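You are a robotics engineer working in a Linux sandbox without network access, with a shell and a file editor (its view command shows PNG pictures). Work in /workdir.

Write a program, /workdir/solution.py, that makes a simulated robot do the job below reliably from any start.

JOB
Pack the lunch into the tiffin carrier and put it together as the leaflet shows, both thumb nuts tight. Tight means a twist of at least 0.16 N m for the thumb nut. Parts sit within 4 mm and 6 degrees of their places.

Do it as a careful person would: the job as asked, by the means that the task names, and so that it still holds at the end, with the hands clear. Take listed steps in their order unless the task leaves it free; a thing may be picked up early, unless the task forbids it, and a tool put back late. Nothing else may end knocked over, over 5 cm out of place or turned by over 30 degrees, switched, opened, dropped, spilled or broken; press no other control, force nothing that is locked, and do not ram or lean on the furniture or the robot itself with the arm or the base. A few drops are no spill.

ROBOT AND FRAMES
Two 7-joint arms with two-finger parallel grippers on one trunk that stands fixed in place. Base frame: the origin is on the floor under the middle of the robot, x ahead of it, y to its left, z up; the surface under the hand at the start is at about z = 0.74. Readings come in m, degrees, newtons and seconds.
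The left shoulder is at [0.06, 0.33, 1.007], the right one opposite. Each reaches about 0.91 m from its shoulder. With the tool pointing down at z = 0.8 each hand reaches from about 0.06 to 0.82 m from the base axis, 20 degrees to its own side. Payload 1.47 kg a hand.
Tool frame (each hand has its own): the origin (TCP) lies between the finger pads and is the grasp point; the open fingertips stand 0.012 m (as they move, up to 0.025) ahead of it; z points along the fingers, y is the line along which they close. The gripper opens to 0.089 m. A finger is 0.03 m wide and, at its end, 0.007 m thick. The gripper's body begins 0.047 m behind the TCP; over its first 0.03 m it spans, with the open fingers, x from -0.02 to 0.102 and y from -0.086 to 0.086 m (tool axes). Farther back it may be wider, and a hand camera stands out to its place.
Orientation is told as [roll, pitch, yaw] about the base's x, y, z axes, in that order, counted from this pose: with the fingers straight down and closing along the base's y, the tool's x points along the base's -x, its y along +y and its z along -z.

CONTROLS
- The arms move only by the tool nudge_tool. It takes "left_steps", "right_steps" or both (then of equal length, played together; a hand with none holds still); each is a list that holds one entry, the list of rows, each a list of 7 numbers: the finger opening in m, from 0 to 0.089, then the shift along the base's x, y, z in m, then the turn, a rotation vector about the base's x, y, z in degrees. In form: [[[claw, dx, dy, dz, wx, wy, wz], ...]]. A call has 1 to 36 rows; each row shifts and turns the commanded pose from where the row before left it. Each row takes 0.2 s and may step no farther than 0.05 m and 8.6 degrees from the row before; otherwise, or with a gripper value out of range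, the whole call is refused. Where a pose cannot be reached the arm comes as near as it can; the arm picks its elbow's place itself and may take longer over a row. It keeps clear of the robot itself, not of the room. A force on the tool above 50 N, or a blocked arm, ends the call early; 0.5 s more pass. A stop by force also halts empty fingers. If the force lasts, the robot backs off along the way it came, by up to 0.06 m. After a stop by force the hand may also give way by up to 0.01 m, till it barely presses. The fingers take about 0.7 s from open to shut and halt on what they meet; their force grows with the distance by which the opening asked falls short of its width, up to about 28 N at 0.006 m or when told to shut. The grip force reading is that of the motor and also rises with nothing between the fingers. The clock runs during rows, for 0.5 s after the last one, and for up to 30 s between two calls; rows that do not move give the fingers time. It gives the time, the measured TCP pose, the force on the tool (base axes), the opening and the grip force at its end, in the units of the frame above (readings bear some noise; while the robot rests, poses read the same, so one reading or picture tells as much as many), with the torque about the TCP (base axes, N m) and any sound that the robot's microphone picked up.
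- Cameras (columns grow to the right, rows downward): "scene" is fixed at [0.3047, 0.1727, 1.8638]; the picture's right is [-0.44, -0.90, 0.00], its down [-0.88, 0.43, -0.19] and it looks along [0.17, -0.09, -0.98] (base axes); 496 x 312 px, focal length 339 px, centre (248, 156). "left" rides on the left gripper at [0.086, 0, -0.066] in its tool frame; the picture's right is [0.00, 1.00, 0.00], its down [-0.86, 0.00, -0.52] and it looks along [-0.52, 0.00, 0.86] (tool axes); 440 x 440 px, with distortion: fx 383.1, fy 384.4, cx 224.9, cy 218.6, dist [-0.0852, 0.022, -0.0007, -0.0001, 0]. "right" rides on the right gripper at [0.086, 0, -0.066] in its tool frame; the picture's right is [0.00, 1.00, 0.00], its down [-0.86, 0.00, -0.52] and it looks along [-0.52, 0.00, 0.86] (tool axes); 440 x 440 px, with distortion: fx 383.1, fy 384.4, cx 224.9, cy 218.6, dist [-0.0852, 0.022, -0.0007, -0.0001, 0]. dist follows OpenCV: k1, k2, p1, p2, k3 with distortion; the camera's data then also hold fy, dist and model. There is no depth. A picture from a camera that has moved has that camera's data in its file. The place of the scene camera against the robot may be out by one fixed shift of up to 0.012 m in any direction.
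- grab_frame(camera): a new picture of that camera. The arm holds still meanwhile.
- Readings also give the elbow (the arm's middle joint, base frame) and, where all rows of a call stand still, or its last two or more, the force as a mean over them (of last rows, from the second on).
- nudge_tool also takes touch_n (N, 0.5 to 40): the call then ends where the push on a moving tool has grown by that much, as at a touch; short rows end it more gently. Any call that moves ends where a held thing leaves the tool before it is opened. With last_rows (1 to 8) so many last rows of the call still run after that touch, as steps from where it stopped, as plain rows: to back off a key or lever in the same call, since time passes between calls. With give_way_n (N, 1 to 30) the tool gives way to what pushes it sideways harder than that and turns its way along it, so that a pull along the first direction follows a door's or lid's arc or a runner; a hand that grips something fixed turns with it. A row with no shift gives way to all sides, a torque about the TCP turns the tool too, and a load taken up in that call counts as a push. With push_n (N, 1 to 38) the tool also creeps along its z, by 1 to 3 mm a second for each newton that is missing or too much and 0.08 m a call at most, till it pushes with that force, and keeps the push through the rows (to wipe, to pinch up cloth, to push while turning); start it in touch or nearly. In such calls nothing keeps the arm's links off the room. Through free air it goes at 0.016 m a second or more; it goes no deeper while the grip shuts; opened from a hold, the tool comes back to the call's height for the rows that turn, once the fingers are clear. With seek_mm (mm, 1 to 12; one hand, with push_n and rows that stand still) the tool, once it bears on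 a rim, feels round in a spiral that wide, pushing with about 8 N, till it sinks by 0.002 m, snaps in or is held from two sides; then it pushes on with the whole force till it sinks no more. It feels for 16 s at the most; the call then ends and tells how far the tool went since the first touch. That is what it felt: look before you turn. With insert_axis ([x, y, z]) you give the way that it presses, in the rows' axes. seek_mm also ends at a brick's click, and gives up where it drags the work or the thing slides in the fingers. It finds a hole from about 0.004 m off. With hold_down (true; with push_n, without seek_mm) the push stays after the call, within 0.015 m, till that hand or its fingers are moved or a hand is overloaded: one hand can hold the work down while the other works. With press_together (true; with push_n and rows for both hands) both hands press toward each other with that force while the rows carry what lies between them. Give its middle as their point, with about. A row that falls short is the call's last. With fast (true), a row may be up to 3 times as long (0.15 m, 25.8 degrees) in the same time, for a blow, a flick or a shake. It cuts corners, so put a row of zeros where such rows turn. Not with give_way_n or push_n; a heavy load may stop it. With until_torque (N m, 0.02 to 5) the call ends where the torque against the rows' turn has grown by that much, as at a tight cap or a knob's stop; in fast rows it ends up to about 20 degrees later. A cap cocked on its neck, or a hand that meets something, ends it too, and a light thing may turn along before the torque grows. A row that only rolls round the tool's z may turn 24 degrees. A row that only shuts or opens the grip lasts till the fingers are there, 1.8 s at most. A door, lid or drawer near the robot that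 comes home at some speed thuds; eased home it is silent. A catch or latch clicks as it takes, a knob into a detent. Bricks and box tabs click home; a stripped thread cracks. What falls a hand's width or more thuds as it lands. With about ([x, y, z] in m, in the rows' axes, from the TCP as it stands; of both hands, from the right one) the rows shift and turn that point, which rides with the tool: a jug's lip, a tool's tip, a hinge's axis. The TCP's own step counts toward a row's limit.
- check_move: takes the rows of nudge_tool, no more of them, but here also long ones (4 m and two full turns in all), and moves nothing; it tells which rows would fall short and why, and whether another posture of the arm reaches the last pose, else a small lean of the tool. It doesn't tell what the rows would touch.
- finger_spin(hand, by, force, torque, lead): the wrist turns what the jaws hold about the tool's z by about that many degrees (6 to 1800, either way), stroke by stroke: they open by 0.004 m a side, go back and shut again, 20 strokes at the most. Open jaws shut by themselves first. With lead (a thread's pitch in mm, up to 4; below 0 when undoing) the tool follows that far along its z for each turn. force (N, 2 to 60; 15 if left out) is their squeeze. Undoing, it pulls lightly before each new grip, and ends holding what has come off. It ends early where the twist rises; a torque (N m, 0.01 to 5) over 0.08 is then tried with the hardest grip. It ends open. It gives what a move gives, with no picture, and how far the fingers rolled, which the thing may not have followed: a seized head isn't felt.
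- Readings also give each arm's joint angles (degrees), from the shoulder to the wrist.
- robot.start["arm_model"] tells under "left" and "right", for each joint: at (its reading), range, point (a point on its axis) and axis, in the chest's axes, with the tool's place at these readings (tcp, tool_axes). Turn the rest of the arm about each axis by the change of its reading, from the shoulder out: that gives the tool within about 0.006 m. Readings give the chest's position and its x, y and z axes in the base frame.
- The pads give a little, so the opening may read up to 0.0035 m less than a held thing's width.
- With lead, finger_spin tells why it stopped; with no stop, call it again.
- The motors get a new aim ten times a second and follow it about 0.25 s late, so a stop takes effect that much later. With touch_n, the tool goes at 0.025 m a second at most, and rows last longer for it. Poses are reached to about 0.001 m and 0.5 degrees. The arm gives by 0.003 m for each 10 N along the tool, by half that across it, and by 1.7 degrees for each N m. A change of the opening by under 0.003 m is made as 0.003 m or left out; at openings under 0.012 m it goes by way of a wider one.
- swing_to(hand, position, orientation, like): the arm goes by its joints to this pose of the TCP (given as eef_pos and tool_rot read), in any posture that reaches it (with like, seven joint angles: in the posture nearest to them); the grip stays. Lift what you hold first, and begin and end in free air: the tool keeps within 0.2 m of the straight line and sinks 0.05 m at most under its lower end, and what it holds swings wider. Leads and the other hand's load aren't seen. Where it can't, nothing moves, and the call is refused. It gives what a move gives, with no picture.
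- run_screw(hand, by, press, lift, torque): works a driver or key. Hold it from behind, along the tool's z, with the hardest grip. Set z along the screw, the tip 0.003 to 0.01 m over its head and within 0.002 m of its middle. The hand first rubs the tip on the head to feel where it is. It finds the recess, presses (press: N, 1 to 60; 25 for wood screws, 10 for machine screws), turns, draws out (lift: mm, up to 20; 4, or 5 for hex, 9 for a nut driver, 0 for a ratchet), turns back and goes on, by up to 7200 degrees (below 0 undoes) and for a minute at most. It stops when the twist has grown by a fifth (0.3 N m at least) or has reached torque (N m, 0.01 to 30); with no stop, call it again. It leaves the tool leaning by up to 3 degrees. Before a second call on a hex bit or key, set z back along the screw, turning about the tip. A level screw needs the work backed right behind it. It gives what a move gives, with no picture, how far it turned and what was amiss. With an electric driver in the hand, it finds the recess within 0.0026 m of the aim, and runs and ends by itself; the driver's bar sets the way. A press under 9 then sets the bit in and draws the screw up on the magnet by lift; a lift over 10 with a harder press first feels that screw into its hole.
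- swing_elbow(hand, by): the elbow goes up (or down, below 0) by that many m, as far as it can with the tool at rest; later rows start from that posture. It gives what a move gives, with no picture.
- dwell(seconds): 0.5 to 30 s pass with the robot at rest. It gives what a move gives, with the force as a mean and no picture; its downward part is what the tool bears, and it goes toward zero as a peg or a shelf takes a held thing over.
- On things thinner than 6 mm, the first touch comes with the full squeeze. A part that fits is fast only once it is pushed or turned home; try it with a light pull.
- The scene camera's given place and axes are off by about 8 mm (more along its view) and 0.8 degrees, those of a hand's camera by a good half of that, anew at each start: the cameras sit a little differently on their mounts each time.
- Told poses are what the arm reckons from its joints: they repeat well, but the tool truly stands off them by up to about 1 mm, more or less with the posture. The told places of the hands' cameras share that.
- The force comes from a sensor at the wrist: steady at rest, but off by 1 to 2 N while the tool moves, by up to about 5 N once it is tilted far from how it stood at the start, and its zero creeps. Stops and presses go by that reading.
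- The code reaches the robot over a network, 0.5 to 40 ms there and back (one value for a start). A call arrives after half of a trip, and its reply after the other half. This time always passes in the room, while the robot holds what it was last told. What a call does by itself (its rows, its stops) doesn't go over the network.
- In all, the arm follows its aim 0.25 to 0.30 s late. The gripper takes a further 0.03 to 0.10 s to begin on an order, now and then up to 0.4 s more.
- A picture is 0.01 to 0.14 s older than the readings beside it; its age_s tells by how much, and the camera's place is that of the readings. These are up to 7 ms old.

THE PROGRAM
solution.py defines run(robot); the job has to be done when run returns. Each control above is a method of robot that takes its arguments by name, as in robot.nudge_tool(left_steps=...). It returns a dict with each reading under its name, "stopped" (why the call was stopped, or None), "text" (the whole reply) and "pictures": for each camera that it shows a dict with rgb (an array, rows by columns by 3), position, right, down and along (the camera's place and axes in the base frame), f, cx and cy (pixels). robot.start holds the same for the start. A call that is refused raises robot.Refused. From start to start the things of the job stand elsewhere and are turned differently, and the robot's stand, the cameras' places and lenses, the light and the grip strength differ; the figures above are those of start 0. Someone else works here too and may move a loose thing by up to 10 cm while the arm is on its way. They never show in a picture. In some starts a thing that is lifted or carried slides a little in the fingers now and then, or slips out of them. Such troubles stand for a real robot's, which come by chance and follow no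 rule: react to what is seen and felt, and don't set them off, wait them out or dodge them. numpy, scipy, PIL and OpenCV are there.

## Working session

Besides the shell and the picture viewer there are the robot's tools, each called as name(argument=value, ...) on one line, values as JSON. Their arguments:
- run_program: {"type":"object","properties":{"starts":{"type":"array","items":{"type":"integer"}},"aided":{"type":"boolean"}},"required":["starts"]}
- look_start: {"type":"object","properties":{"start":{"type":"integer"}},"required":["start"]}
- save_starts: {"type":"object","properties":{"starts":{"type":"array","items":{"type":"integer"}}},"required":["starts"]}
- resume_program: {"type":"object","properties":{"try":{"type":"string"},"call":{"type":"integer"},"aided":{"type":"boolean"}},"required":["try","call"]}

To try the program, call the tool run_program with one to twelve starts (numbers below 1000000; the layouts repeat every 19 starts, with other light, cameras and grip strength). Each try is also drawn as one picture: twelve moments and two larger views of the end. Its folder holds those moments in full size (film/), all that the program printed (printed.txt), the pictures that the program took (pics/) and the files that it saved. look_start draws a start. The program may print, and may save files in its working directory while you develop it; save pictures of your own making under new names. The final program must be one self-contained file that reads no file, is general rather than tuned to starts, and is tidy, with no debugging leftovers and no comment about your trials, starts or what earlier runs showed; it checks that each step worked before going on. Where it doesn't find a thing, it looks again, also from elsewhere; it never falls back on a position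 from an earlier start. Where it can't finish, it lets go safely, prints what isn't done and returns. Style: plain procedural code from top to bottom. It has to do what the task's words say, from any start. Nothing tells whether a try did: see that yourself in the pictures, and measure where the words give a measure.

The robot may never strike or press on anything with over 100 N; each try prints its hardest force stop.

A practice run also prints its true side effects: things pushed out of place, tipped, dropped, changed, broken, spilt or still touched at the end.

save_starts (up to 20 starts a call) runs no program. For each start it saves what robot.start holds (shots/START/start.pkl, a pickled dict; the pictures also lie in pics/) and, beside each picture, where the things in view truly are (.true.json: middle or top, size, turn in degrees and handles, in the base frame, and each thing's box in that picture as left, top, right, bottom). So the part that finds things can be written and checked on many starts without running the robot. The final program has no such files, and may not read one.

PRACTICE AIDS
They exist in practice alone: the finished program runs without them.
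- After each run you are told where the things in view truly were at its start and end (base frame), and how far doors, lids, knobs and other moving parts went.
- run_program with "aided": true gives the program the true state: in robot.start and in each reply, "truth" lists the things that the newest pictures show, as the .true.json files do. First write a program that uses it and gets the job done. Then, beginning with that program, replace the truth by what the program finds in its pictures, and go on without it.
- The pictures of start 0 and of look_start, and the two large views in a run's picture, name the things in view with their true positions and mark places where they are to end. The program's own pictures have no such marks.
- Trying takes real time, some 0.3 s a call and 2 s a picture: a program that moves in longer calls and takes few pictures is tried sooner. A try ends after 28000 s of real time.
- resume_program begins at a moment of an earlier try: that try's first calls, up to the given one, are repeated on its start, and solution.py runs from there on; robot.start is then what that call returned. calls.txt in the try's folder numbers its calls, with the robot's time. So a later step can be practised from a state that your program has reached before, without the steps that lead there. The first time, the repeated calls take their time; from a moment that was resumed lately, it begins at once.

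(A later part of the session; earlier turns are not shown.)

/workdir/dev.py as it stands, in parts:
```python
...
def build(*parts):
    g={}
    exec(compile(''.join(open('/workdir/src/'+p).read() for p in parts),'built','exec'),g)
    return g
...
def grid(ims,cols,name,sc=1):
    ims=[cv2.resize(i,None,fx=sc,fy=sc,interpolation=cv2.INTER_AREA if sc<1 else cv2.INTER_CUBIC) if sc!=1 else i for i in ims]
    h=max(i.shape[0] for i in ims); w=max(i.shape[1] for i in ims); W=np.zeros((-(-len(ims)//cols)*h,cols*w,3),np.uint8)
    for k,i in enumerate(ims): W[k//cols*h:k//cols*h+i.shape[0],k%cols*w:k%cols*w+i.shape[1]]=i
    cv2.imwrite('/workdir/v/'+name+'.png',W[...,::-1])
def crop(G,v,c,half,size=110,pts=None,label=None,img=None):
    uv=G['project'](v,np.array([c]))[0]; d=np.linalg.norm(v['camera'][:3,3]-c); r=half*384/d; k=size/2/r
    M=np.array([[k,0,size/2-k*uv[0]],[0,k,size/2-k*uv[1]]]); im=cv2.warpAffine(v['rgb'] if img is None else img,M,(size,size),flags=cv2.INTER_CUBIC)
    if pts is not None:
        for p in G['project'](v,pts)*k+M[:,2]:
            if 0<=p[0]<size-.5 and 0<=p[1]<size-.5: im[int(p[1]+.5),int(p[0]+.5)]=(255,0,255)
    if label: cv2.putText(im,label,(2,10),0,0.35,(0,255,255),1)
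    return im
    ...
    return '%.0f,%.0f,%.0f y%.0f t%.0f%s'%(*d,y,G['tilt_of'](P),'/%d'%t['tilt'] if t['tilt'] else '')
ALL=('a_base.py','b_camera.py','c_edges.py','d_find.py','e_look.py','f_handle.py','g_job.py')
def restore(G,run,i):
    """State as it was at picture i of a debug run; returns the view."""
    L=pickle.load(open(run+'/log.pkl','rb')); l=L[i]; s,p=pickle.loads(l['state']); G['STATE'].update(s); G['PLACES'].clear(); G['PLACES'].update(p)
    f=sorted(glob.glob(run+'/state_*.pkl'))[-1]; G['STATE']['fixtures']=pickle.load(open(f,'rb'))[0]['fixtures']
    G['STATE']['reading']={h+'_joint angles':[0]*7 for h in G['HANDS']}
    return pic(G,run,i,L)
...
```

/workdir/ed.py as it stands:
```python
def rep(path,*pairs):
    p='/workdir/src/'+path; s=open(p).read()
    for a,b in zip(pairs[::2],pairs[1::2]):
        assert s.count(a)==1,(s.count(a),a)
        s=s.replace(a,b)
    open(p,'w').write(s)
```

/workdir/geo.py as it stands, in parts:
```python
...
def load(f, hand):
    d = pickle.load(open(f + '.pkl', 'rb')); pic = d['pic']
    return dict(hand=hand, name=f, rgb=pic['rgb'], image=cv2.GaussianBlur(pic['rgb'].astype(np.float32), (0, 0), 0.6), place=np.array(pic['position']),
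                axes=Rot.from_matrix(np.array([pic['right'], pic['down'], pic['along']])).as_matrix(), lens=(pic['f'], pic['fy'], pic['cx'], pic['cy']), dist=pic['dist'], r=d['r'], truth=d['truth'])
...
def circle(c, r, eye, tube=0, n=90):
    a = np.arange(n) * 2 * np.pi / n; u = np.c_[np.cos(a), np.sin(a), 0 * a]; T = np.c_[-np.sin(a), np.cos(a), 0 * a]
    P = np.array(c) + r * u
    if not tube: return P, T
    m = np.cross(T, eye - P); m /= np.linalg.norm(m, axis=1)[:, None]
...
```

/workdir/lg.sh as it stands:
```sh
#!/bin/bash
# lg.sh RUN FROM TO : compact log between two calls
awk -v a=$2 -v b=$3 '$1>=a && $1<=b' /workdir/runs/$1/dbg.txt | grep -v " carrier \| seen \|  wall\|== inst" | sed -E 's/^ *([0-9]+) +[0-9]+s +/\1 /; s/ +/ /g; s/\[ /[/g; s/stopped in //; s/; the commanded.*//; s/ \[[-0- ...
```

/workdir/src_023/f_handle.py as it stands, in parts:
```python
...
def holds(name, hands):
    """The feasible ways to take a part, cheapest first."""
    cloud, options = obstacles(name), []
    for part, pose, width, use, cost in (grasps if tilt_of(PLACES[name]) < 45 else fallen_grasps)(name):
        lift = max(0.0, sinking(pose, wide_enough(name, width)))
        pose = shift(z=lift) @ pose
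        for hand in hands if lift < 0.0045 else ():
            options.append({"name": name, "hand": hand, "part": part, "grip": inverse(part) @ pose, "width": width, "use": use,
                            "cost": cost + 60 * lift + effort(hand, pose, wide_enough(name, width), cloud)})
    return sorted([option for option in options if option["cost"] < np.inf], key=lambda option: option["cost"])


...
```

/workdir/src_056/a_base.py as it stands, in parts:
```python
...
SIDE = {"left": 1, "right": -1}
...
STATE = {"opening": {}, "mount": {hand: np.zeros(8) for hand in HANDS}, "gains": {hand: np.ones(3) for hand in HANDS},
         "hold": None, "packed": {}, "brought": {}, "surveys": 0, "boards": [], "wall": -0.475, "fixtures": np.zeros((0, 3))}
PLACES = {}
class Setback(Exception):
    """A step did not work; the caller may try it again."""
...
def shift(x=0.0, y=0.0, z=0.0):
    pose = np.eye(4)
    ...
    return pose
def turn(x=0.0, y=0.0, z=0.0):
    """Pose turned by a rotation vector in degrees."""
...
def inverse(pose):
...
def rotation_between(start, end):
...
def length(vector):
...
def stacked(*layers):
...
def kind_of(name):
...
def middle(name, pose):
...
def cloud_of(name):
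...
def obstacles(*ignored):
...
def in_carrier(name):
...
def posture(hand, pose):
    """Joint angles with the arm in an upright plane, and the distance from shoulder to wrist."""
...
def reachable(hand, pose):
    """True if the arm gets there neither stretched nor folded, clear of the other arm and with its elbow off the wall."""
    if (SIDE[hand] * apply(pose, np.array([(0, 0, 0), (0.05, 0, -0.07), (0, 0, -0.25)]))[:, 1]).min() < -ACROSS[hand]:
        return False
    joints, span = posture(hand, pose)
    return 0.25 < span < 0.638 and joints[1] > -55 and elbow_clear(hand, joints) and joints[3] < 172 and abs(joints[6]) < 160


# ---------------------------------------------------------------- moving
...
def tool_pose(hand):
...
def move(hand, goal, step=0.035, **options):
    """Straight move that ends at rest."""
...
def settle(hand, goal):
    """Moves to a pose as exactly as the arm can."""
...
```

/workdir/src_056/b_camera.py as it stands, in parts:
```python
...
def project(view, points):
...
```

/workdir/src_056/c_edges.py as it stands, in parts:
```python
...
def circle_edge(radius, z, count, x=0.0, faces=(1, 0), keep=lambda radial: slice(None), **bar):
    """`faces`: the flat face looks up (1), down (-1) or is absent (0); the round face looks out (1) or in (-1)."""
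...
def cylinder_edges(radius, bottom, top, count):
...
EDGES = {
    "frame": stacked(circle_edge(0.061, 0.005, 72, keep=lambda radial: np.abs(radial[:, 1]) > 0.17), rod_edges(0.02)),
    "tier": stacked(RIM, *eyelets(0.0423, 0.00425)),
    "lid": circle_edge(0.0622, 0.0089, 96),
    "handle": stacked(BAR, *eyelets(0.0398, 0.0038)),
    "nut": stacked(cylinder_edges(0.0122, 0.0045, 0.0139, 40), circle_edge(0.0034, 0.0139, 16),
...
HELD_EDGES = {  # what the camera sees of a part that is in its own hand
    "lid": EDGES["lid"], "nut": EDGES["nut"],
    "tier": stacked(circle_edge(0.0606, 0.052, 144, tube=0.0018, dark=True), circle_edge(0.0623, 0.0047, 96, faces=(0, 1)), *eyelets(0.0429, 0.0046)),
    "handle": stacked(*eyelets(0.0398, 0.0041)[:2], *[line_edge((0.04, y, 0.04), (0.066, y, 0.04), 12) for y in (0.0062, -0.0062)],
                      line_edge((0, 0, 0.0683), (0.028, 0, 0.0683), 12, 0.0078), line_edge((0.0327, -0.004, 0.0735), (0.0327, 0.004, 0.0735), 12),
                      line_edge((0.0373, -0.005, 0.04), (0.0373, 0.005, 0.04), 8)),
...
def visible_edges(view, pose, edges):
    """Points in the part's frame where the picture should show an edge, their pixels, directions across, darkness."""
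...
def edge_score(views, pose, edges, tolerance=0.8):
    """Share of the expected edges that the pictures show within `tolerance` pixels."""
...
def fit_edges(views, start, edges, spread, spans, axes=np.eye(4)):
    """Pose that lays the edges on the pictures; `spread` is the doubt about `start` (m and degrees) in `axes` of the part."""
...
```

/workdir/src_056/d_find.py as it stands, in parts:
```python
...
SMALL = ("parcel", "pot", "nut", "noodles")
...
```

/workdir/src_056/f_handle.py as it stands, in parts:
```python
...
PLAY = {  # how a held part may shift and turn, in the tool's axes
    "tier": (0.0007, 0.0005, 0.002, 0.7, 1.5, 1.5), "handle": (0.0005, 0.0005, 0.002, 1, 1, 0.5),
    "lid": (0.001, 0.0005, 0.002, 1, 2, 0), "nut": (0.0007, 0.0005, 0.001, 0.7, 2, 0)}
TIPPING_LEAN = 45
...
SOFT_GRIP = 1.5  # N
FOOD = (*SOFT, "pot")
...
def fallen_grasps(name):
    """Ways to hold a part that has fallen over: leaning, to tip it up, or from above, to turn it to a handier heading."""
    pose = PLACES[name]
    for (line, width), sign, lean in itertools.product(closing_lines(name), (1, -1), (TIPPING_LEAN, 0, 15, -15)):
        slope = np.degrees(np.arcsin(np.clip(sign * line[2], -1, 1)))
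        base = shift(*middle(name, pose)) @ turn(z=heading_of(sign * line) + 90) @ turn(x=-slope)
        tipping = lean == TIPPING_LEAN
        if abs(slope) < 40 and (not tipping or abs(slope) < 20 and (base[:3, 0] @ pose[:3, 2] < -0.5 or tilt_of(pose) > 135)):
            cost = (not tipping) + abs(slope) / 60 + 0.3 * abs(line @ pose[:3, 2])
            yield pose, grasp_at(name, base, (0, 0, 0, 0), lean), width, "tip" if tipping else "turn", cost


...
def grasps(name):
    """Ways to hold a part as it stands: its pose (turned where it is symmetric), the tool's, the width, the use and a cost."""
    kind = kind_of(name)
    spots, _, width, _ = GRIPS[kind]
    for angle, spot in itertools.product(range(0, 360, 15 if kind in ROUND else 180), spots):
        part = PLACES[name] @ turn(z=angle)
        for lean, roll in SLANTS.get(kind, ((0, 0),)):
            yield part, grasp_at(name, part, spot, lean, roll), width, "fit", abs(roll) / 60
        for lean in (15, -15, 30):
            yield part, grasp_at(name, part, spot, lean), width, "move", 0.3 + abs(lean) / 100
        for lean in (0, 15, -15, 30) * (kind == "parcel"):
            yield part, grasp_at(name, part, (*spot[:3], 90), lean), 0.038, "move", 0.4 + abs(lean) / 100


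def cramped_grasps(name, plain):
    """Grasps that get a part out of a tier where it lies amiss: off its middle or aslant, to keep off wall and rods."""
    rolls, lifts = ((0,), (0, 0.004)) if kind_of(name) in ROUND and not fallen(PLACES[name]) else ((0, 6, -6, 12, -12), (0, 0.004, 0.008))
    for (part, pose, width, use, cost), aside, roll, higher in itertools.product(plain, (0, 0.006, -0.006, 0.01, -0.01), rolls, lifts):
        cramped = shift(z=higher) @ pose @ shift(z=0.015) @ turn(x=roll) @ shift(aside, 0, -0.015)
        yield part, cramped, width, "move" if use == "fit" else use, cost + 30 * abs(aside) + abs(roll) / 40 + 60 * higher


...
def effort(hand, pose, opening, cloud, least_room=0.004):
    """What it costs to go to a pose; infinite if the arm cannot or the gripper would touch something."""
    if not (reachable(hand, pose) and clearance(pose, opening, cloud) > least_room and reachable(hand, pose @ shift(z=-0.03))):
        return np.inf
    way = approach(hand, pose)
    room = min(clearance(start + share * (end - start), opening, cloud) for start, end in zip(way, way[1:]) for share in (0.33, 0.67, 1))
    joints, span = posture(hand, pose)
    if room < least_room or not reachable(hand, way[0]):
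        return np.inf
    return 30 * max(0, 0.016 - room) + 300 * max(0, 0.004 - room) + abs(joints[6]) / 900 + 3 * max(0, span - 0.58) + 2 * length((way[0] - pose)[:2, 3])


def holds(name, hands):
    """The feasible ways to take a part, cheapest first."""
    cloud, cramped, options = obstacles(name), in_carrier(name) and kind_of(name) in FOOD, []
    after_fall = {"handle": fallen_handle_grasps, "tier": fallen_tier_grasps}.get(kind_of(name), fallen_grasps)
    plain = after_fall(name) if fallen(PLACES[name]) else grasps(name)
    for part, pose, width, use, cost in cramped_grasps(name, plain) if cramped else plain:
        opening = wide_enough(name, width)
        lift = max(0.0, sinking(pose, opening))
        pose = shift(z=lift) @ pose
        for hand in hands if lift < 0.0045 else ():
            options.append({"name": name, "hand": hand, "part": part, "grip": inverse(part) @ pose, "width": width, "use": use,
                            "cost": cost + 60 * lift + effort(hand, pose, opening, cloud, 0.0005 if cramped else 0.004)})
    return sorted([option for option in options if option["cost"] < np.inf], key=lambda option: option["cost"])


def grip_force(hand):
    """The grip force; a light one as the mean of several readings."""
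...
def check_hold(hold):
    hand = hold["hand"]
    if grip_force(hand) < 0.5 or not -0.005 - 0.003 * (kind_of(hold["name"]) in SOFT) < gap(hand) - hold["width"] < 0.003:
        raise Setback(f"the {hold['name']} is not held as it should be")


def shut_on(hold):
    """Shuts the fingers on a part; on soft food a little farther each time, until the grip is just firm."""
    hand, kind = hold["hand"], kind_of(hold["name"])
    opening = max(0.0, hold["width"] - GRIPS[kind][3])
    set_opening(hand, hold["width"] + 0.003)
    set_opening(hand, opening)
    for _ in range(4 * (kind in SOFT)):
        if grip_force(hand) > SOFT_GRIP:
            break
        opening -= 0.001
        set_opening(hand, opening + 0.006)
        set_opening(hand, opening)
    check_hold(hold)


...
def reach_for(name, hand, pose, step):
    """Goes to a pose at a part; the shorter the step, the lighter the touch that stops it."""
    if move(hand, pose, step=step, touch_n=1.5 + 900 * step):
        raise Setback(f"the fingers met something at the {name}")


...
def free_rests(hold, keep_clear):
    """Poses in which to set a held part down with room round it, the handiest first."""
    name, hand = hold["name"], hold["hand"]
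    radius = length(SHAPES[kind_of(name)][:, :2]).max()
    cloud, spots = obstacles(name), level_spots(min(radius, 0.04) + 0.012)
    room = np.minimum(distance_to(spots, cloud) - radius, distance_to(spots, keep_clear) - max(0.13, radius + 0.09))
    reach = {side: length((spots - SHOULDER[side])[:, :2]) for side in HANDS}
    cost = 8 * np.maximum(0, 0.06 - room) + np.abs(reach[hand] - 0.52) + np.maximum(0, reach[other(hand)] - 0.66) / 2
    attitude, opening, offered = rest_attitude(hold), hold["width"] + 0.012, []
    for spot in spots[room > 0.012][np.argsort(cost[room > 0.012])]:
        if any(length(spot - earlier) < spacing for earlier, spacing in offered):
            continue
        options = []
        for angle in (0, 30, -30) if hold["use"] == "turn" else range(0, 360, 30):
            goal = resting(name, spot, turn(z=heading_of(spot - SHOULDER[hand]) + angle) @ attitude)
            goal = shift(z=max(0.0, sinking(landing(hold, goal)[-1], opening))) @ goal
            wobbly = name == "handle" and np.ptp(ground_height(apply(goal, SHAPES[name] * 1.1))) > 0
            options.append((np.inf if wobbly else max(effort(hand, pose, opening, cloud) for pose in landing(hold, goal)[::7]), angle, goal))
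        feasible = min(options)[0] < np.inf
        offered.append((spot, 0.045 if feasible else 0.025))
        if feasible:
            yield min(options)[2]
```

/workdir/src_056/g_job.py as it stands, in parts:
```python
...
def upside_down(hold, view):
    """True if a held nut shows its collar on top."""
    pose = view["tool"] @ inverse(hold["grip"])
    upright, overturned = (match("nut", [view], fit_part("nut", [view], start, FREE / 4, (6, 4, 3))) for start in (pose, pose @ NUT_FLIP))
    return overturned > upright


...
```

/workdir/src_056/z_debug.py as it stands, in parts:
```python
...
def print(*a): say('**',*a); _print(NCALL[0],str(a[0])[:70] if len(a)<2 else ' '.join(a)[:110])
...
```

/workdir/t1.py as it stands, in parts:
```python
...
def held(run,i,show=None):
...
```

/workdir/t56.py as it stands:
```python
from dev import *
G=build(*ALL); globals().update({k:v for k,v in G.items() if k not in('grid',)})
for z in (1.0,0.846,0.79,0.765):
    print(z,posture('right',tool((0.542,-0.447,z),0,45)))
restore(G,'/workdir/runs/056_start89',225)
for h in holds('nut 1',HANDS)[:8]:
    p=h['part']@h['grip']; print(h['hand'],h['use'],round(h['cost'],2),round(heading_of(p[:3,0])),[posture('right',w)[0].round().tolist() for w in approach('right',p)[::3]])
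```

```bash
cd /workdir; cat > /tmp/e.py <<'E'
import sys; sys.path.insert(0,'/workdir')
from ed import rep
rep('a_base.py','''    joints, span = posture(hand, pose)
    return 0.25 < span''','''    joints, span = posture(hand, pose)
    if hand == "right" and joints[5] < 5 and (turn(z=-joints[0]) @ pose)[1, 2] > 0.05:  # a straight wrist then swings the elbow out
        return False
    return 0.25 < span''',
'''"hold": None, "packed": {}, "brought": {}, "surveys": 0, "boards": [], "wall": -0.475, "fixtures": np.zeros((0, 3))}''',
'''"hold": None, "packed": {}, "brought": {}, "thwarted": [], "surveys": 0,
         "boards": [], "wall": -0.475, "fixtures": np.zeros((0, 3))}''')
rep('f_handle.py','(TIPPING_LEAN, 0, 15, -15)):','(TIPPING_LEAN, 0, 15, -15, -30)):',
'cost = (not tipping) + abs(slope)','cost = (not tipping) * (1 + abs(lean) / 150) + abs(slope)',
'for lean in (15, -15, 30):','for lean in (15, -15, 30, -30):',
'for lean in (0, 15, -15, 30) *','for lean in (0, 15, -15, 30, -30) *',
'''    """Grasps that get a part out of a tier where it lies amiss: off its middle or aslant, to keep off wall and rods."""''',
'''    """Grasps for a part that lies amiss in a tier or close to the wall: off its middle or aslant."""''',
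'''    cloud, cramped, options = obstacles(name), in_carrier(name) and kind_of(name) in FOOD, []
''','''    cloud, options = obstacles(name), []
    cramped = kind_of(name) in FOOD and in_carrier(name) or kind_of(name) in SMALL and cloud_of(name)[:, 1].min() < STATE["wall"] + 0.015
''',
'''    return 30 * max(0, 0.016 - room) + 300 * max(0, 0.004 - room) + abs(joints[6]) / 900 + 3 * max(0, span - 0.58) + 2 * length((way[0] - pose)[:2, 3])
''','''    failures = sum(length((tried - pose)[:3, 3]) < 0.04 and length(rotation_between(tried, pose)) < 25 for tried in STATE["thwarted"])
    strain = abs(joints[6]) / 900 + max(0, -joints[5]) / 200 + 3 * max(0, span - 0.58) + 2 * length((way[0] - pose)[:2, 3])
    return 30 * max(0, 0.016 - room) + 300 * max(0, 0.004 - room) + strain + failures / 2
''',
'''raise Setback(f"the {hold['name']} is not held as it should be")''','''raise Setback(f"the fingers do not hold the {hold['name']} as they should")''',
'''def shut_on(hold):
    """Shuts the fingers on a part; on soft food a little farther each time, until the grip is just firm."""''','''def bears(hand):
    """Tries a light grip by lifting a little: on the table, food that lies askew feels firmer than it is held."""
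    start = tool_pose(hand)
    if grip_force(hand) < SOFT_GRIP:
        return False
    move(hand, shift(z=0.004) @ start, step=0.001)
    firm = grip_force(hand) > SOFT_GRIP
    if not firm:
        settle(hand, start)
    return firm


def shut_on(hold):
    """Shuts the fingers on a part; on soft food a little farther each time, until the grip is just firm."""''',
'''        if grip_force(hand) > SOFT_GRIP:
            break
        opening -= 0.001''','''        if bears(hand):
            break
        opening -= 0.001''',
'''    if move(hand, pose, step=step, touch_n=1.5 + 900 * step):
''','''    if move(hand, pose, step=step, touch_n=1.5 + 900 * step):
        STATE["thwarted"].append(pose)
''',
'for angle in (0, 30, -30) if hold["use"] == "turn" else','for angle in SIDE[hand] * np.array([25, 40, 60]) if hold["use"] == "turn" else')
E
python /tmp/e.py; python t56.py | tail -8; python - <<'E'
import pickle
L=pickle.load(open('/workdir/runs/056_start90/log.pkl','rb'))
print([(i,l['call'],l['tag']) for i,l in enumerate(L) if 636<l['call']<660])
E
```

```text
right tip 0.4 -61 [[8.0, -5.0, 0.0, 134.0, 0.0, 30.0, 61.0], [6.0, 31.0, 0.0, 136.0, 0.0, -10.0, 57.0]]
right tip 0.4 -91 [[10.0, 10.0, 0.0, 109.0, 0.0, 70.0, 104.0], [8.0, 34.0, 0.0, 118.0, 0.0, 34.0, 101.0]]
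right tip 0.44 -121 [[6.0, 32.0, 0.0, 73.0, 0.0, 104.0, 136.0], [4.0, 45.0, 0.0, 91.0, 0.0, 72.0, 134.0]]
right tip 0.48 -30 [[-3.0, -15.0, 0.0, 148.0, 0.0, 5.0, 20.0], [-4.0, 31.0, 0.0, 145.0, 0.0, -38.0, 19.0]]
right tip 0.56 -151 [[-1.0, 48.0, 0.0, 46.0, 0.0, 127.0, 158.0], [-2.0, 61.0, 0.0, 61.0, 0.0, 99.0, 157.0]]
right turn 1.02 0 [[-13.0, 10.0, 0.0, 100.0, 0.0, 71.0, -13.0], [-13.0, 28.0, 0.0, 115.0, 0.0, 37.0, -13.0]]
right turn 1.03 -30 [[-13.0, 10.0, 0.0, 100.0, 0.0, 71.0, 17.0], [-13.0, 28.0, 0.0, 116.0, 0.0, 37.0, 17.0]]
right turn 1.06 30 [[-13.0, 9.0, 0.0, 100.0, 0.0, 70.0, -43.0], [-13.0, 27.0, 0.0, 116.0, 0.0, 36.0, -43.0]]
[(124, 638, 'carrier'), (125, 641, 'carrier'), (126, 644, 'carrier'), (127, 647, 'carrier'), (128, 650, 'look blue pot'), (129, 653, 'look blue pot'), (130, 657, 'carrier')]
```

```bash
cd /workdir; python t37.py 056_start90 "blue pot" 128-129; cat resume.py; ls runs/056_start90/state_* runs/056_start89/state_*| xargs -n1 basename | tr '\n' ' '
```

```text
way [0. 0. 0.]
[('right', 'turn', 2.7, 0.031), ('right', 'turn', 2.71, 0.031), ('right', 'turn', 2.8, 0.031), ('right', 'turn', 2.9, 0.031), ('right', 'turn', 2.93, 0.031), ('right', 'turn', 2.98, 0.031)]
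right turn lean 30 (array([0.441, 0.126, 0.767]), 'y-65 t85', array([ 62.,  48.,   0.,  80.,   0.,  70., -53.])) 2.0s
[('left', 'tip', 0.13, 0.042), ('right', 'tip', 0.2, 0.042), ('right', 'turn', 1.03, 0.042), ('left', 'turn', 1.06, 0.042), ('left', 'turn', 1.14, 0.042), ('right', 'turn', 1.14, 0.042)]
left tip lean 45 (array([0.565, 0.209, 0.753]), 'y-121 t10', array([13., 49.,  0., 75.,  0., 86.,  0.])) 0.7s
[('left', 'fit', 0.0, 0.042), ('left', 'fit', 0.01, 0.042), ('left', 'fit', 0.02, 0.042), ('left', 'fit', 0.03, 0.042), ('left', 'fit', 0.04, 0.042), ('left', 'fit', 0.05, 0.042)]
left fit lean 0 seat 0.8s
"""python resume.py RUN CALL [prelude code] [steps...]: builds solution.py with the debug wrapper and a saved state."""
import sys,subprocess,base64,zlib
run,call=sys.argv[1],int(sys.argv[2]); pre=sys.argv[3] if len(sys.argv)>3 else ''
b=open('/workdir/runs/%s/state_%04d.pkl'%(run,call),'rb').read()
open('/tmp/z_resume.py','w').write('import base64,zlib\nRESUME=(zlib.decompress(base64.b64decode(%r)),*%r)\n'%(base64.b64encode(zlib.compress(b)).decode(),sys.argv[4:])+('def PRELUDE():\n    '+pre+'\n' if pre else ''))
subprocess.run(['/workdir/mk.sh','src/z_debug.py','/tmp/z_resume.py'])
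state_0002.pkl state_0123.pkl state_0239.pkl state_0304.pkl state_0365.pkl state_0428.pkl state_0495.pkl state_0804.pkl state_0867.pkl state_0939.pkl state_1005.pkl state_1072.pkl state_1606.pkl state_0002.pkl state_0116.pkl state_0186.pkl state_0254.pkl state_0320.pkl state_0415.pkl state_0538.pkl state_1230.pkl 
```

```bash
cd /workdir; python resume.py 056_start90 538 "free_hands(); take_stock()"
```

```text
2172 solution.py
```

resume_program(try="056_start90", call=580, aided=true)

```text
start 90: the program ran to its end; ended at 2298 s after 1009 calls; force stops 0; side effects: none; picture: runs/059_start90/film.png
truly, at the start (base frame, m): tiffin frame middle [0.563, 0.007, 0.838], turned -91.0 degrees; green tier middle [0.467, 0.409, 0.776], turned -80.0 degrees; yellow tier middle [0.489, 0.206, 0.776], turned -88.0 degrees; pink tier middle [0.688, 0.375, 0.776], turned 147.0 degrees; sticky rice parcel middle [0.697, -0.097, 0.754], turned -107.0 degrees; dressing pot middle [0.378, -0.274, 0.765], turned 178.0 degrees; sticky rice parcel middle [0.422, -0.211, 0.764], turned 91.0 degrees; peanut pot middle [0.403, -0.389, 0.765], turned -151.0 degrees; noodle salad helping middle [0.529, -0.156, 0.765], turned -107.0 degrees; tiffin lid middle [0.542, -0.294, 0.764], turned -91.0 degrees; carrying handle middle [0.652, -0.236, 0.788], turned 87.0 degrees; thumb nut middle [0.717, -0.185, 0.747], turned -43.0 degrees; thumb nut middle [0.434, -0.049, 0.747], turned 110.0 degrees; tier board middle [0.55, 0.3, 0.745], turned -90.0 degrees; lunch board middle [0.525, -0.261, 0.745], turned -93.0 degrees
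truly, at the end (base frame, m): tiffin frame middle [0.563, 0.01, 0.838], turned -92.0 degrees; green tier middle [0.564, 0.01, 0.771], turned -92.0 degrees; yellow tier middle [0.563, 0.01, 0.819], turned -92.0 degrees; pink tier middle [0.562, 0.011, 0.867], turned 88.0 degrees; tiffin lid middle [0.562, 0.01, 0.901], turned -62.0 degrees; carrying handle middle [0.563, 0.011, 0.921], turned 88.0 degrees; thumb nut middle [0.566, 0.087, 0.93], turned -79.0 degrees; thumb nut middle [0.561, -0.067, 0.93], turned 87.0 degrees; tier board middle [0.55, 0.3, 0.745], turned -90.0 degrees
320 Setback: the pink tier slipped out of the fingers.
1004 The carrier is packed and both nuts are tight.
```

```bash
cd /workdir; ./lg.sh 059_start90 0 260 | head -40; ./lg.sh 059_start90 0 2000 | grep -i noodles; python resume.py 056_start89 1072 "free_hands(); take_stock()"
```

```text
70 look right blue pot at [0.41 -0.619 0.759] err [0.5 0.2 -1.3] y0.0 t82/82
78 near blue pot True 22 m0.78 d1.6
92 take right blue pot turn True c2.77 at [0.411 -0.619 0.76 ] err [0.6 0.3 0.1] y0.0 t82/82 gap 0.0308 18.2
96 held 23 moved [0. 0. 0.] [-0. -0. 0.] m0.00 [0.9 0.7 -0.6] y0.0 t85/90
106 lower 29.0 left 0.9 z 0.7761
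113 put blue pot [0.441 0.126 0.766]
129 look left blue pot at [0.431 0.125 0.759] err [0.5 0.1 -0.6] y0.0 t82/82
137 near blue pot True 30 m0.47 d0.4
150 take left blue pot turn True c1.06 at [0.43 0.125 0.76 ] err [0.5 0. -0.4] y0.0 t81/82 gap 0.0411 17.6
154 held 31 moved [0. 0. -0.] [0. -0. -0.] m0.00 [0.5 -0.3 -0.3] y0.0 t82/83
164 lower 29.0 left 2.2 z 0.7851
171 put blue pot [0.587 0.216 0.77 ]
187 look right blue pot at [0.574 0.212 0.77 ] err [0.6 -0.5 0.3] y0.0 t82/82
195 near blue pot True 38 m0.83 d1.5
209 take right blue pot tip True c0.08 at [0.574 0.213 0.77 ] err [0.7 -0.2 0. ] y0.0 t82/82 gap 0.0411 16.8
213 held 39 moved [0. 0. -0.] [0. -0. 0.] m0.00 [1.5 0.5 -1. ] y0.0 t7/6
217 lower 29.0 left 3.1 z 0.7702
224 put blue pot [0.415 0.117 0.742]
239 look right blue pot at [0.414 0.114 0.756] err [0.4 0.3 0.5] y0.0 t0/0
247 near blue pot True 46 m0.93 d0.6
260 take right blue pot fit True c0.01 at [0.414 0.114 0.756] err [0.4 0.4 0.5] y0.0 t0/0 gap 0.0417 16.7
451 look right noodles at [0.529 -0.155 0.765] err [0.2 0.5 0. ] y-3.0 t0/0
459 near noodles True 88 m1.04 d1.8
490 take right noodles fit True c0.40 at [0.529 -0.156 0.765] err [-0.2 -0.1 0. ] y-1.4 t0/0 gap 0.0508 2.5
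518 confirm noodles m0.92 fit [-0.3 -1. 0. ] -0 t0 seat [0.4 0.9 0. ] y-0.8 t0/0
2172 solution.py
```

resume_program(try="056_start89", call=1107, aided=true)

```text
start 89: the program ran to its end; ended at 2732 s after 831 calls; force stops 0; side effects: none; picture: runs/060_start89/film.png
truly, at the start (base frame, m): tiffin frame middle [0.639, 0.05, 0.838], turned -176.0 degrees; green tier middle [0.541, 0.409, 0.776], turned 4.0 degrees; yellow tier middle [0.567, 0.231, 0.776], turned -180.0 degrees; pink tier middle [0.761, 0.254, 0.776], turned 72.0 degrees; sticky rice parcel middle [0.466, -0.137, 0.76], turned -57.0 degrees; dressing pot middle [0.665, -0.071, 0.755], turned 48.0 degrees; sticky rice parcel middle [0.703, -0.174, 0.764], turned -70.0 degrees; peanut pot middle [0.524, -0.397, 0.765], turned 0.0 degrees; noodle salad helping middle [0.62, -0.165, 0.765], turned 90.0 degrees; tiffin lid middle [0.66, -0.33, 0.764], turned 90.0 degrees; carrying handle middle [0.765, -0.23, 0.788], turned 90.0 degrees; thumb nut middle [0.603, -0.442, 0.747], turned 121.0 degrees; thumb nut middle [0.759, 0.12, 0.747], turned -180.0 degrees; lunch board middle [0.64, -0.26, 0.745], turned -90.0 degrees; tier board middle [0.647, 0.308, 0.745], turned -90.0 degrees
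truly, at the end (base frame, m): tiffin frame middle [0.562, 0.02, 0.838], turned -87.0 degrees; green tier middle [0.561, 0.019, 0.771], turned -87.0 degrees; yellow tier middle [0.562, 0.02, 0.819], turned 93.0 degrees; pink tier middle [0.562, 0.019, 0.867], turned -87.0 degrees; tiffin lid middle [0.562, 0.02, 0.901], turned 124.0 degrees; carrying handle middle [0.563, 0.02, 0.921], turned 93.0 degrees; thumb nut middle [0.567, -0.057, 0.93], turned 26.0 degrees; thumb nut middle [0.558, 0.096, 0.93], turned 154.0 degrees
304 Setback: the nut 1 does not go onto the rods.
826 The carrier is packed and both nuts are tight.
```

```bash
cd /workdir; ./lg.sh 060_start89 0 480 | awk '/lower 10.5/||/held/{c++; if(c>12 && c<44) next} {print}' | head -70
```

```text
63 look left nut 1 at [0.76 0.12 0.747] y0 t0
71 near nut 1 True 19 m0.88 d0.5
85 take left nut 1 move True c0.51 at [0.759 0.12 0.747] y-15 t0 gap 0.0231 27.5
89 held 20 moved [-0.1 -0.1 0.8] [-0. -0.7 -0. ] m0.70 at [0.553 0.211 0.842] y-14 t0
99 lower 29.0 left 4.7 z 0.7789
106 put nut 1 [0.56 0.21 0.75]
121 look left nut 1 at [0.56 0.21 0.757] y0 t0
129 near nut 1 True 27 m0.95 d0.5
142 take left nut 1 fit True c0.00 at [0.56 0.21 0.757] y-15 t0 gap 0.0231 27.3
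145 held 28 moved [1.1 0.6 1.3] [-0. -1.4 0. ] m0.92 at [0.559 0.094 0.98 ] y-25 t1
145 rod [0.2 -0.1] m0.71
155 lower 10.5 left 6.4 z 0.9647
158 held 29 moved [0.8 0.1 0.4] [-0.2 -0.5 0. ] m0.94 at [0.558 0.094 0.951] y-25 t0
168 lower 10.5 left 5.9 z 0.9637
171 held 30 moved [0.2 -0.1 0.5] [-0.1 -0.2 0. ] m0.96 at [0.559 0.095 0.951] y-25 t0
181 lower 10.5 left 6.8 z 0.9643
184 held 31 moved [0.1 0.1 -0.2] [-0. -0. 0.] m0.94 at [0.56 0.094 0.951] y-25 t0
190 lower 10.5 left 7.8 z 0.9659
193 held 32 moved [0.2 -0. -0.1] [-0. -0. 0.] m0.96 at [0.558 0.095 0.953] y-25 t0
203 lower 10.5 left 7.4 z 0.9658
206 held 33 moved [0.1 -0.1 0.3] [0. -0.2 -0. ] m0.96 at [0.557 0.095 0.953] y-25 t0
304 ** Setback: the nut 1 does not go onto the rods.
319 lower 29.0 left 5.4 z 0.7816
326 put nut 1 [0.56 0.21 0.75]
385 look right nut 1 at [0.573 -0.447 0.747] y0 t180
393 near nut 1 True 62 m0.89 d1.9
407 take right nut 1 tip True c0.40 at [0.573 -0.447 0.748] y0 t179 gap 0.0231 27.8
417 lower 29.0 left 2.2 z 0.7792
424 put nut 1 [0.572 -0.177 0.767]
439 look right nut 1 at [0.568 -0.178 0.762] err [-0.3 0.2 -0. ] y0.0 t86/90
447 near nut 1 True 70 m0.82 d0.8
460 take right nut 1 tip True c0.22 at [0.568 -0.178 0.762] err [0.3 0.1 0.4] y0.0 t88/90 gap 0.0235 27.8
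474 lower 29.0 left 3.4 z 0.7795
```

```bash
cd /workdir; grep -h mount runs/056_start89/dbg.txt; ./lg.sh 060_start89 480 900 | grep -v "spin\|near" | head -30; grep -h -A2 "take.*nut.*fit True" runs/056_*/dbg.txt runs/049_*/dbg.txt | grep held | sed -E 's/.*moved//; s/ +/ /g' | cut -c1-75 | paste - - 
```

```text
  81   98s mount left [ 2.3   0.94  6.78  0.03  0.13 -0.12  0.01  0.09] 0.78
 123  149s mount right [-1.18  6.94 -3.65 -0.16 -0.31  0.09 -0.01  0.1 ] 0.94
481 put nut 1 [0.562 -0.175 0.759]
496 look right nut 1 at [0.56 -0.171 0.757] err [0.7 -0.8 0. ] y0.0 t0/0
511 take right nut 1 fit True c0.00 at [0.56 -0.171 0.757] err [0.7 -0.6 0. ] y0.0 t0/0 gap 0.0235 27.9
514 held 79 moved [1.3 -0. 0.2] [-0.3 -1.1 -0. ] m0.80 [0.4 0.4 0.2] y0.0 t1/0
514 rod [1.2 0.5] m0.67
524 lower 10.5 left 0.6 z 0.9604
525 lower 5.6 left 3.3 z 0.9581
546 confirm nut 1 m0.91 fit [0.5 0.3 0.5] 3 t2 seat [0.8 0.3 -0. ] y0.0 t0/0
562 look left nut 2 at [0.559 0.211 0.757] err [0.1 -0.5 0. ] y0.0 t0/0
583 take left nut 2 fit True c0.00 at [0.559 0.211 0.757] err [0.1 -0.5 0. ] y0.0 t0/0 gap 0.0231 27.6
586 held 90 moved [1. -0.1 1.5] [-0. -0.8 0. ] m0.86 [1.2 -0.5 1.9] y0.0 t1/0
586 rod [-1. 0.4] m0.79
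596 lower 10.5 left -0.1 z 0.9583
597 lower 4.7 left 4.7 z 0.9583
616 confirm nut 2 m0.89 fit [-0.1 0.2 0.2] 1 t0 seat [0.4 -0.7 -0. ] y0.0 t0/0
616 == tighten('nut 1',)
664 stroke right 0.05 [330, 78, 94.0]
705 stroke right 0.22 [293, 78, 94.0]
709 == tighten('nut 2',)
743 stroke left 0.27 [294, 65, 93.0]
747 == tighten('nut 1',)
784 stroke right 0.23 [293, 65, 93.0]
788 == tighten('nut 2',)
822 stroke left 0.25 [293, 61, 93.0]
831 == end 2135 s real, 29 s cpu
 [0.9 0. 0.1] [-0.2 -1.4 -0. ] m0.96 [0.2 0.2 0.2] y0.0 t2/0	 [ 0.9 0.1 -0.1] [-0.1 -1.1 -0. ] m0.96 [0.7 0. 0.1] y0.0 t1/0
 [ 0.2 -0.5 0.6] [ 0.1 -1.3 0. ] m0.96 [ 0.8 -0.8 0.5] y0.0 t1/1	 [0.5 0.2 0.6] [ 0.2 -1.1 -0. ] m0.91 [ 0.8 -0.3 0.7] y0.0 t1/0
 [-0.1 0.6 -0.3] [-0.2 -1.8 -0. ] m0.91 [ 0. -0.7 -0.6] y0.0 t2/0	 [ 1.1 -0.1 1.5] [ 0. -1. 0.] m0.96 [ 1.7 -0.7 1.7] y0.0 t1/0
 [ 0.1 -0.5 0.5] [ 0.3 -1.1 0. ] m0.98 [-0.1 -0.6 0.4] y0.0 t1/0	 [-0.1 0.1 0.6] [-0. -1.5 0. ] m0.94 [-0.1 -0.9 0.6] y0.0 t2/0
 [0.7 0.4 0.5] [-0.1 -1.4 0. ] m0.93 [0.4 0.3 0.1] y0.0 t1/0	 [0.6 0.4 0.4] [-0.1 -1. 0. ] m0.90 [0. 0.8 0.1] y0.0 t1/0
 [1.3 0.3 0.9] [ 0.1 0.2 -0. ] m0.75 [-0. -0.1 1.4] y0.0 t0/0	 [ 1.3 -0.2 0.4] [-0.2 -1.6 -0. ] m0.94 [ 0.8 -0.1 1.1] y0.0 t2/1
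 [0.8 0.8 0.8] [-0.2 -1.2 0. ] m0.92 [0.5 0.3 0.4] y0.0 t1/0	 [ 0.7 -0.5 0.2] [-0. -0.5 -0. ] m0.86 [-0.1 0.5 0.4] y0.0 t0/1
 [ 0.5 -0.5 0.7] [-0. -0.7 -0. ] m0.92 [ 0.7 -0.3 1. ] y0.0 t1/0	 [ 0.4 -0.5 1. ] [ 0. -0.6 0. ] m0.85 [ 0.3 -1. 0.9] y0.0 t1/1
 [0.8 0.1 0.7] [-0.1 -1.1 0. ] m0.92 [ 0.6 -0.4 0.7] y0.0 t1/0	 [ 0.4 -0.1 0.8] [ 0. -0.7 -0. ] m0.94 [ 0.4 -0.5 1. ] y0.0 t1/0
 [ 1.1 -0. 1.6] [ 0. -0.7 -0. ] m0.90 [1.2 0.2 1.9] y0.0 t1/0	 [ 0.7 -0.1 1.2] [ 0.1 -0.4 -0. ] m0.92 [0.1 0. 1.2] y0.0 t0/0
 [0.7 0.7 0.9] [-0.1 -1.6 0. ] m0.92 [ 1.3 -0.4 1.1] y0.0 t2/0	 [0.4 0.1 1.3] [ 0. -0.6 -0. ] m0.92 [ 1.1 -1.1 0.9] y0.0 t1/0
 [0.8 0.1 0.5] [-0.1 -1.6 0. ] m0.94 [1. 0.5 0.4] y0.0 t2/0	 [ 0.9 -0.4 -0.1] [-0.1 -0.9 0. ] m1.00 [ 1.3 -1.2 0.5] y0.0 t1/0
 [1.1 0.2 1.3] [ 0.1 -1.1 0. ] m0.88 [ 1.1 -1.2 0.8] y0.0 t1/1	 [ 1.1 -0.4 1.3] [-0. -1.3 -0. ] m1.00 [ 0.1 -0.9 1. ] y0.0 t1/0
 [0.7 0.6 1. ] [ 0.2 -1.2 -0. ] m0.96 [ 0.5 -0.3 1.3] y0.0 t1/0	 [ 1.4 -0.2 1.1] [ 0.1 -1.1 0. ] m0.96 [0.5 0.2 0.8] y0.0 t1/0
 [ 0.2 1. -0.8] [-0.3 -1.8 0. ] m0.92 [ 0.9 -0.1 -0. ] y0.0 t2/0	 [ 0.4 -0.2 0. ] [ 0.2 -1.4 -0. ] m0.92 [ 0.9 -0.5 0.1] y0.0 t1/0
 [0.5 0.4 0.4] [-0.6 -0.9 0. ] m0.93 [ 0.4 -0. 0.4] y0.0 t1/0	 [0.7 0.5 0.1] [ 0.3 -1.7 0. ] m0.98 [0.4 0.8 0.4] y0.0 t2/1
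 [ 0.5 -0.3 0.5] [-0. -1.4 0. ] m0.94 [ 1.2 -0.7 0.5] y0.0 t1/0	 [0.9 0.2 0.3] [ 0.2 -1.5 -0. ] m0.96 [1. 0.3 0.6] y0.0 t1/0
 [ 0.5 -0.3 -0.1] [-0.1 -1.5 0. ] m0.96 [-0.7 -0.3 0.4] y0.0 t2/0	 [0.6 1.2 0.1] [-0.1 -1.9 0. ] m1.00 [-0.3 -1.2 0.1] y0.0 t2/0
 [0.2 0. 0.8] [ 0. -1.3 0. ] m1.00 [-0.7 0.4 0.3] y0.0 t1/0	 [1. 0. 1.8] [ 0.2 -0.8 -0. ] m1.00 [ 0.9 -0.7 1.4] y0.0 t1/0
 [0.7 0.5 0.4] [-0.3 -0.7 0. ] m0.88 [-0.3 0. 0.7] y0.0 t1/0	 [ 0.7 -0.1 0.7] [-0.3 -1.2 -0. ] m0.90 [0.3 0.2 0.6] y0.0 t1/0
 [ 0.3 -0.4 0.4] [-0. -1.6 0. ] m0.96 [-0.2 -0.3 0.1] y0.0 t2/0	 [1.2 0.6 0.7] [-0. -1.5 0. ] m0.96 [0.5 0.8 0.3] y0.0 t2/0
 [ 0.6 -0.3 0.4] [-0.1 -1.2 -0. ] m0.94 [ 0.5 0.4 -0.1] y0.0 t1/0	
```

```bash
cd /workdir; sed -n 1,125p src/c_edges.py | grep -n "nut\|NUT\|HELD" ; cat > t57.py <<'E'
from dev import *
G=build(*ALL); globals().update({k:v for k,v in G.items() if k not in('grid',)})
run='/workdir/runs/060_start89'; ims=[]
for i in (28,29,30):
    v=restore(G,run,i); h=STATE['hold']; p=v['tool']@inverse(h['grip'])
    pts=visible_edges(v,p,HELD_EDGES['nut'])[0]
    c=middle('nut',p)
    ims+=[crop(G,v,c,0.025,300)]
    im=crop(G,v,c,0.025,300); uv=project(v,np.array([c]))[0]; d=np.linalg.norm(v['camera'][:3,3]-c); k=300/2/(0.025*384/d)
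    for q in visible_edges(v,p,HELD_EDGES['nut'])[1]: cv2.circle(im,tuple(np.round((q-uv)*k+150).astype(int).tolist()),1,(255,0,255),-1)
    ims.append(im)
grid(ims[::2]+ims[1::2],3,'a')
E
python t57.py
```

```text
57:    "nut": stacked(cylinder_edges(0.0122, 0.0045, 0.0139, 40), circle_edge(0.0034, 0.0139, 16),
74:HELD_EDGES = {  # what the camera sees of a part that is in its own hand
75:    "lid": EDGES["lid"], "nut": EDGES["nut"],
86:    """Edges of the rods, as far as they stand free over a height, and of some packed parts, with the nuts that are on."""
89:    for seat in [seat[:3, 3] for name, seat in STATE["packed"].items() if kind_of(name) == "nut"]:
90:        edges = stacked(edges[length(edges[:, :2] - seat[:2]) > 0.012], EDGES["nut"] + np.r_[seat, np.zeros(11)])
```

View /workdir/v/a.png

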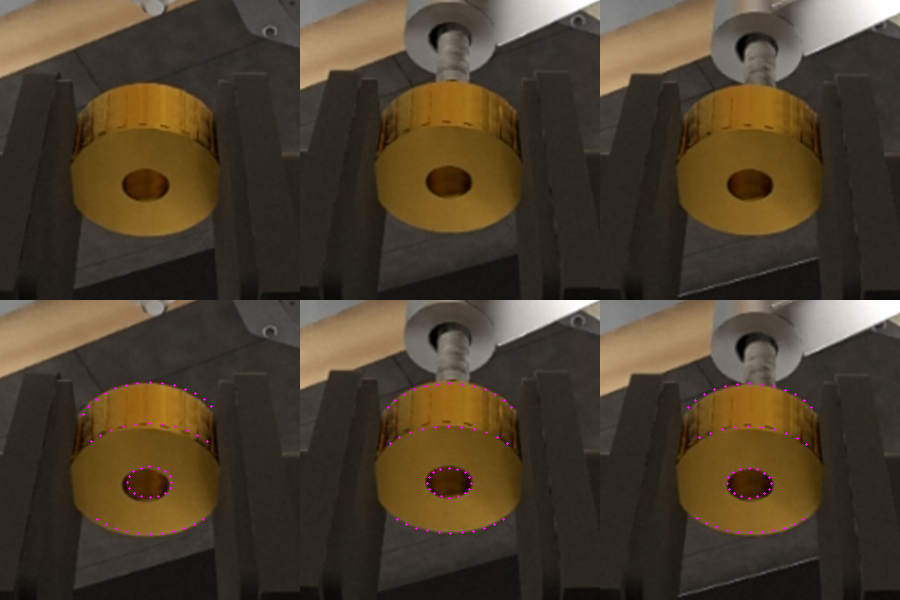

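```bash
cd /workdir; sed -n 1,40p src/c_edges.py; sed -n 55,60p src/c_edges.py; sed -n 72,80p src/c_edges.py; cat > t58.py <<'E'
from dev import *
G=build(*ALL); globals().update({k:v for k,v in G.items() if k not in('grid',)})
D=[]
for run in sorted(glob.glob('/workdir/runs/056_*')+glob.glob('/workdir/runs/049_*')+glob.glob('/workdir/runs/060_*')):
    L=pickle.load(open(run+'/log.pkl','rb'))
    for i,l in enumerate(L):
        if l['tag'].startswith('held nut') and L[i-1]['tag'].startswith('hover'):
            v=restore(G,run,i); h=STATE['hold']
            if h and h['use']=='fit': D.append((run[-11:],v,h))
pickle.dump(D,open('/tmp/held.pkl','wb'))
def trial(edges,play):
    R=[]
    for run,v,h in D:
        start=p=v['tool']@inverse(h['grip']); axes=shift(z=0.009); axes[:3,:3]=h['grip'][:3,:3]; r=[]
        for k in range(8):
            p=fit_edges([v],p,edges,np.array(play),(14,9,6,4,3),axes); d=inverse(start)@p
            if k in (0,7): r+=[*(d[:3,3]*1e3),rotation_between(np.eye(4),d)[1],edge_score([v],p,edges,1.)]
        R.append(r)
    R=np.array(R); print(R.mean(0).round(2),R.std(0).round(2))
np.set_printoptions(linewidth=200,suppress=True); print(len(D))
for s in (1,1.01,1.02,1.03):
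    e=EDGES['nut'].copy(); e[:,:2]*=s; print(s,end=' '); trial(e,PLAY['nut'])
for s in (1.01,1.02):
    e=EDGES['nut'].copy(); e[:,:2]*=s; print(s,'tight',end=' '); trial(e,(0.0007,0.0005,0.0004,0.3,0.5,0))
E
python t58.py
```

```text
# ---------------------------------------------------------------- fitting parts to edges

def edge_rows(points, tangents, face_a, face_b, tube=0.0, dark=False):
    """Edge samples: point, tangent, normals of the two faces that meet there, radius of a round bar, darkness."""
    sides = [(points, sign * tangents, face_a, face_b) for sign in ((1, -1) if tube else (1,))]
    return np.vstack([np.column_stack([np.broadcast_to(column, points.shape) for column in side]
                                      + [np.full((len(points), 2), (tube, dark))]) for side in sides])


def circle_edge(radius, z, count, x=0.0, faces=(1, 0), keep=lambda radial: slice(None), **bar):
    """`faces`: the flat face looks up (1), down (-1) or is absent (0); the round face looks out (1) or in (-1)."""
    radial = ring(1.0, 0.0, count)
    radial = radial[keep(radial)]
    return edge_rows(radial * radius + (x, 0, z), np.cross(UP, radial), faces[0] * UP, faces[1] * radial, **bar)


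def line_edge(start, end, count, tube=0.0):
    """A straight edge, or with `tube` both sides of a round bar."""
    tangent = np.subtract(end, start) / length(np.subtract(end, start))
    return edge_rows(np.linspace(start, end, count), tangent, 0 * UP, 0 * UP, tube)


def cylinder_edges(radius, bottom, top, count):
    return stacked(circle_edge(radius, top, count, faces=(1, 1)), circle_edge(radius, bottom, count, faces=(-1, 1)),
                   line_edge((0, 0, bottom + 0.001), (0, 0, top - 0.001), 5, radius))


def eyelets(z, hole, face=1):
    return [edge for side in (1, -1) for edge in (
        circle_edge(hole, z, 16, side * ROD_OFFSET, (face, 0)),
        circle_edge(0.009, z, 28, side * ROD_OFFSET, (face, 0), keep=lambda radial: side * radial[:, 0] > -0.5))]


def rod_edges(bottom):
    count = int((ROD_TOP - bottom) / 0.005) + 4
    return stacked(*[edge for x in (ROD_OFFSET, -ROD_OFFSET) for edge in (
        line_edge((x, 0, bottom), (x, 0, ROD_TOP - 0.001), count, 0.003), circle_edge(0.003, ROD_TOP, 12, x))])


    "lid": circle_edge(0.0622, 0.0089, 96),
    "handle": stacked(BAR, *eyelets(0.0398, 0.0038)),
    "nut": stacked(cylinder_edges(0.0122, 0.0045, 0.0139, 40), circle_edge(0.0034, 0.0139, 16),
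                   circle_edge(0.008, 0.0004, 24, faces=(-1, 0)), circle_edge(0.0042, 0.0004, 16, faces=(-1, 0))),
    "pot": stacked(cylinder_edges(0.0207, 0.0226, 0.031, 48), circle_edge(0.019, 0.0, 32, faces=(-1, 0)),
                   line_edge((0, 0, 0.002), (0, 0, 0.02), 12, 0.0195)),
                      *[cylinder_edges(0.009, 0.0007, 0.0407, 16) + np.eye(14)[0] * x for x in (ROD_OFFSET, -ROD_OFFSET)]),
}
HELD_EDGES = {  # what the camera sees of a part that is in its own hand
    "lid": EDGES["lid"], "nut": EDGES["nut"],
    "tier": stacked(circle_edge(0.0606, 0.052, 144, tube=0.0018, dark=True), circle_edge(0.0623, 0.0047, 96, faces=(0, 1)), *eyelets(0.0429, 0.0046)),
    "handle": stacked(*eyelets(0.0398, 0.0041)[:2], *[line_edge((0.04, y, 0.04), (0.066, y, 0.04), 12) for y in (0.0062, -0.0062)],
                      line_edge((0, 0, 0.0683), (0.028, 0, 0.0683), 12, 0.0078), line_edge((0.0327, -0.004, 0.0735), (0.0327, 0.004, 0.0735), 12),
                      line_edge((0.0373, -0.005, 0.04), (0.0373, 0.005, 0.04), 8)),
}
46
1 [ 0.7   0.1   0.62 -1.14  0.93  1.35  0.09  1.17 -1.67  0.94] [0.36 0.41 0.54 0.42 0.05 0.7  0.43 0.81 0.36 0.04]
1.01 [ 0.45  0.1   0.33 -1.53  0.93  0.82  0.09  0.63 -1.86  0.93] [0.36 0.41 0.55 0.41 0.05 0.69 0.43 0.81 0.35 0.04]
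1.02 [ 0.22  0.1   0.04 -1.9   0.92  0.29  0.1   0.09 -2.05  0.93] [0.34 0.41 0.54 0.4  0.04 0.7  0.43 0.83 0.35 0.03]
1.03 [ 0.01  0.1  -0.22 -2.3   0.91 -0.21  0.09 -0.43 -2.25  0.93] [0.32 0.41 0.54 0.39 0.04 0.72 0.43 0.85 0.36 0.03]
1.01 tight [-0.04  0.1   0.   -0.61  0.87  0.64  0.1   0.48 -1.7   0.94] [0.36 0.42 0.33 0.26 0.07 0.62 0.43 0.75 0.34 0.04]
1.02 tight [-0.24  0.1  -0.21 -0.78  0.86  0.14  0.1  -0.04 -1.91  0.93] [0.36 0.42 0.32 0.25 0.07 0.62 0.44 0.75 0.33 0.04]
```

```bash
cd /workdir; cat > t59.py <<'E'
from dev import *
G=build(*ALL); globals().update({k:v for k,v in G.items() if k not in('grid',)})
D=pickle.load(open('/tmp/held.pkl','rb'))
src=open('t58.py').read(); exec(src[src.index('def trial'):src.index('for s in (1,')])
for r,lo,hole in ((0.01245,0.005,0.0034),(0.01245,0.0055,0.0034),(0.0124,0.005,0.0035),(0.0123,0.005,0.0035),(0.0123,0.0055,0.0035)):
    e=stacked(cylinder_edges(r, lo, 0.0139, 40), circle_edge(hole, 0.0139, 16)); print(r,lo,hole,end=' '); trial(e,(0.0007,0.0005,0.0007,0.7,1.5,0))
E
python t59.py
```

```text
46
0.01245 0.005 0.0034 [ 0.64  0.09  0.38 -1.66  0.82  2.06  0.08  1.55 -3.02  0.88] [0.31 0.41 0.39 0.69 0.07 0.71 0.43 0.82 0.4  0.05]
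0.01245 0.0055 0.0034 [ 0.84  0.09  0.54 -1.53  0.7   3.48  0.09  2.73 -3.6   0.81] [0.31 0.4  0.34 0.7  0.07 0.66 0.43 0.7  0.56 0.06]
0.0124 0.005 0.0035 [ 0.71  0.09  0.47 -1.7   0.85  2.14  0.09  1.64 -2.92  0.91] [0.3  0.41 0.38 0.59 0.07 0.7  0.42 0.8  0.34 0.05]
0.0123 0.005 0.0035 [ 0.83  0.09  0.63 -1.44  0.83  2.53  0.09  2.04 -2.77  0.91] [0.31 0.41 0.37 0.56 0.07 0.69 0.42 0.78 0.32 0.04]
0.0123 0.0055 0.0035 [ 0.81  0.09  0.62 -1.35  0.73  3.81  0.09  3.09 -3.41  0.83] [0.35 0.41 0.31 0.63 0.05 0.65 0.43 0.65 0.41 0.05]
```

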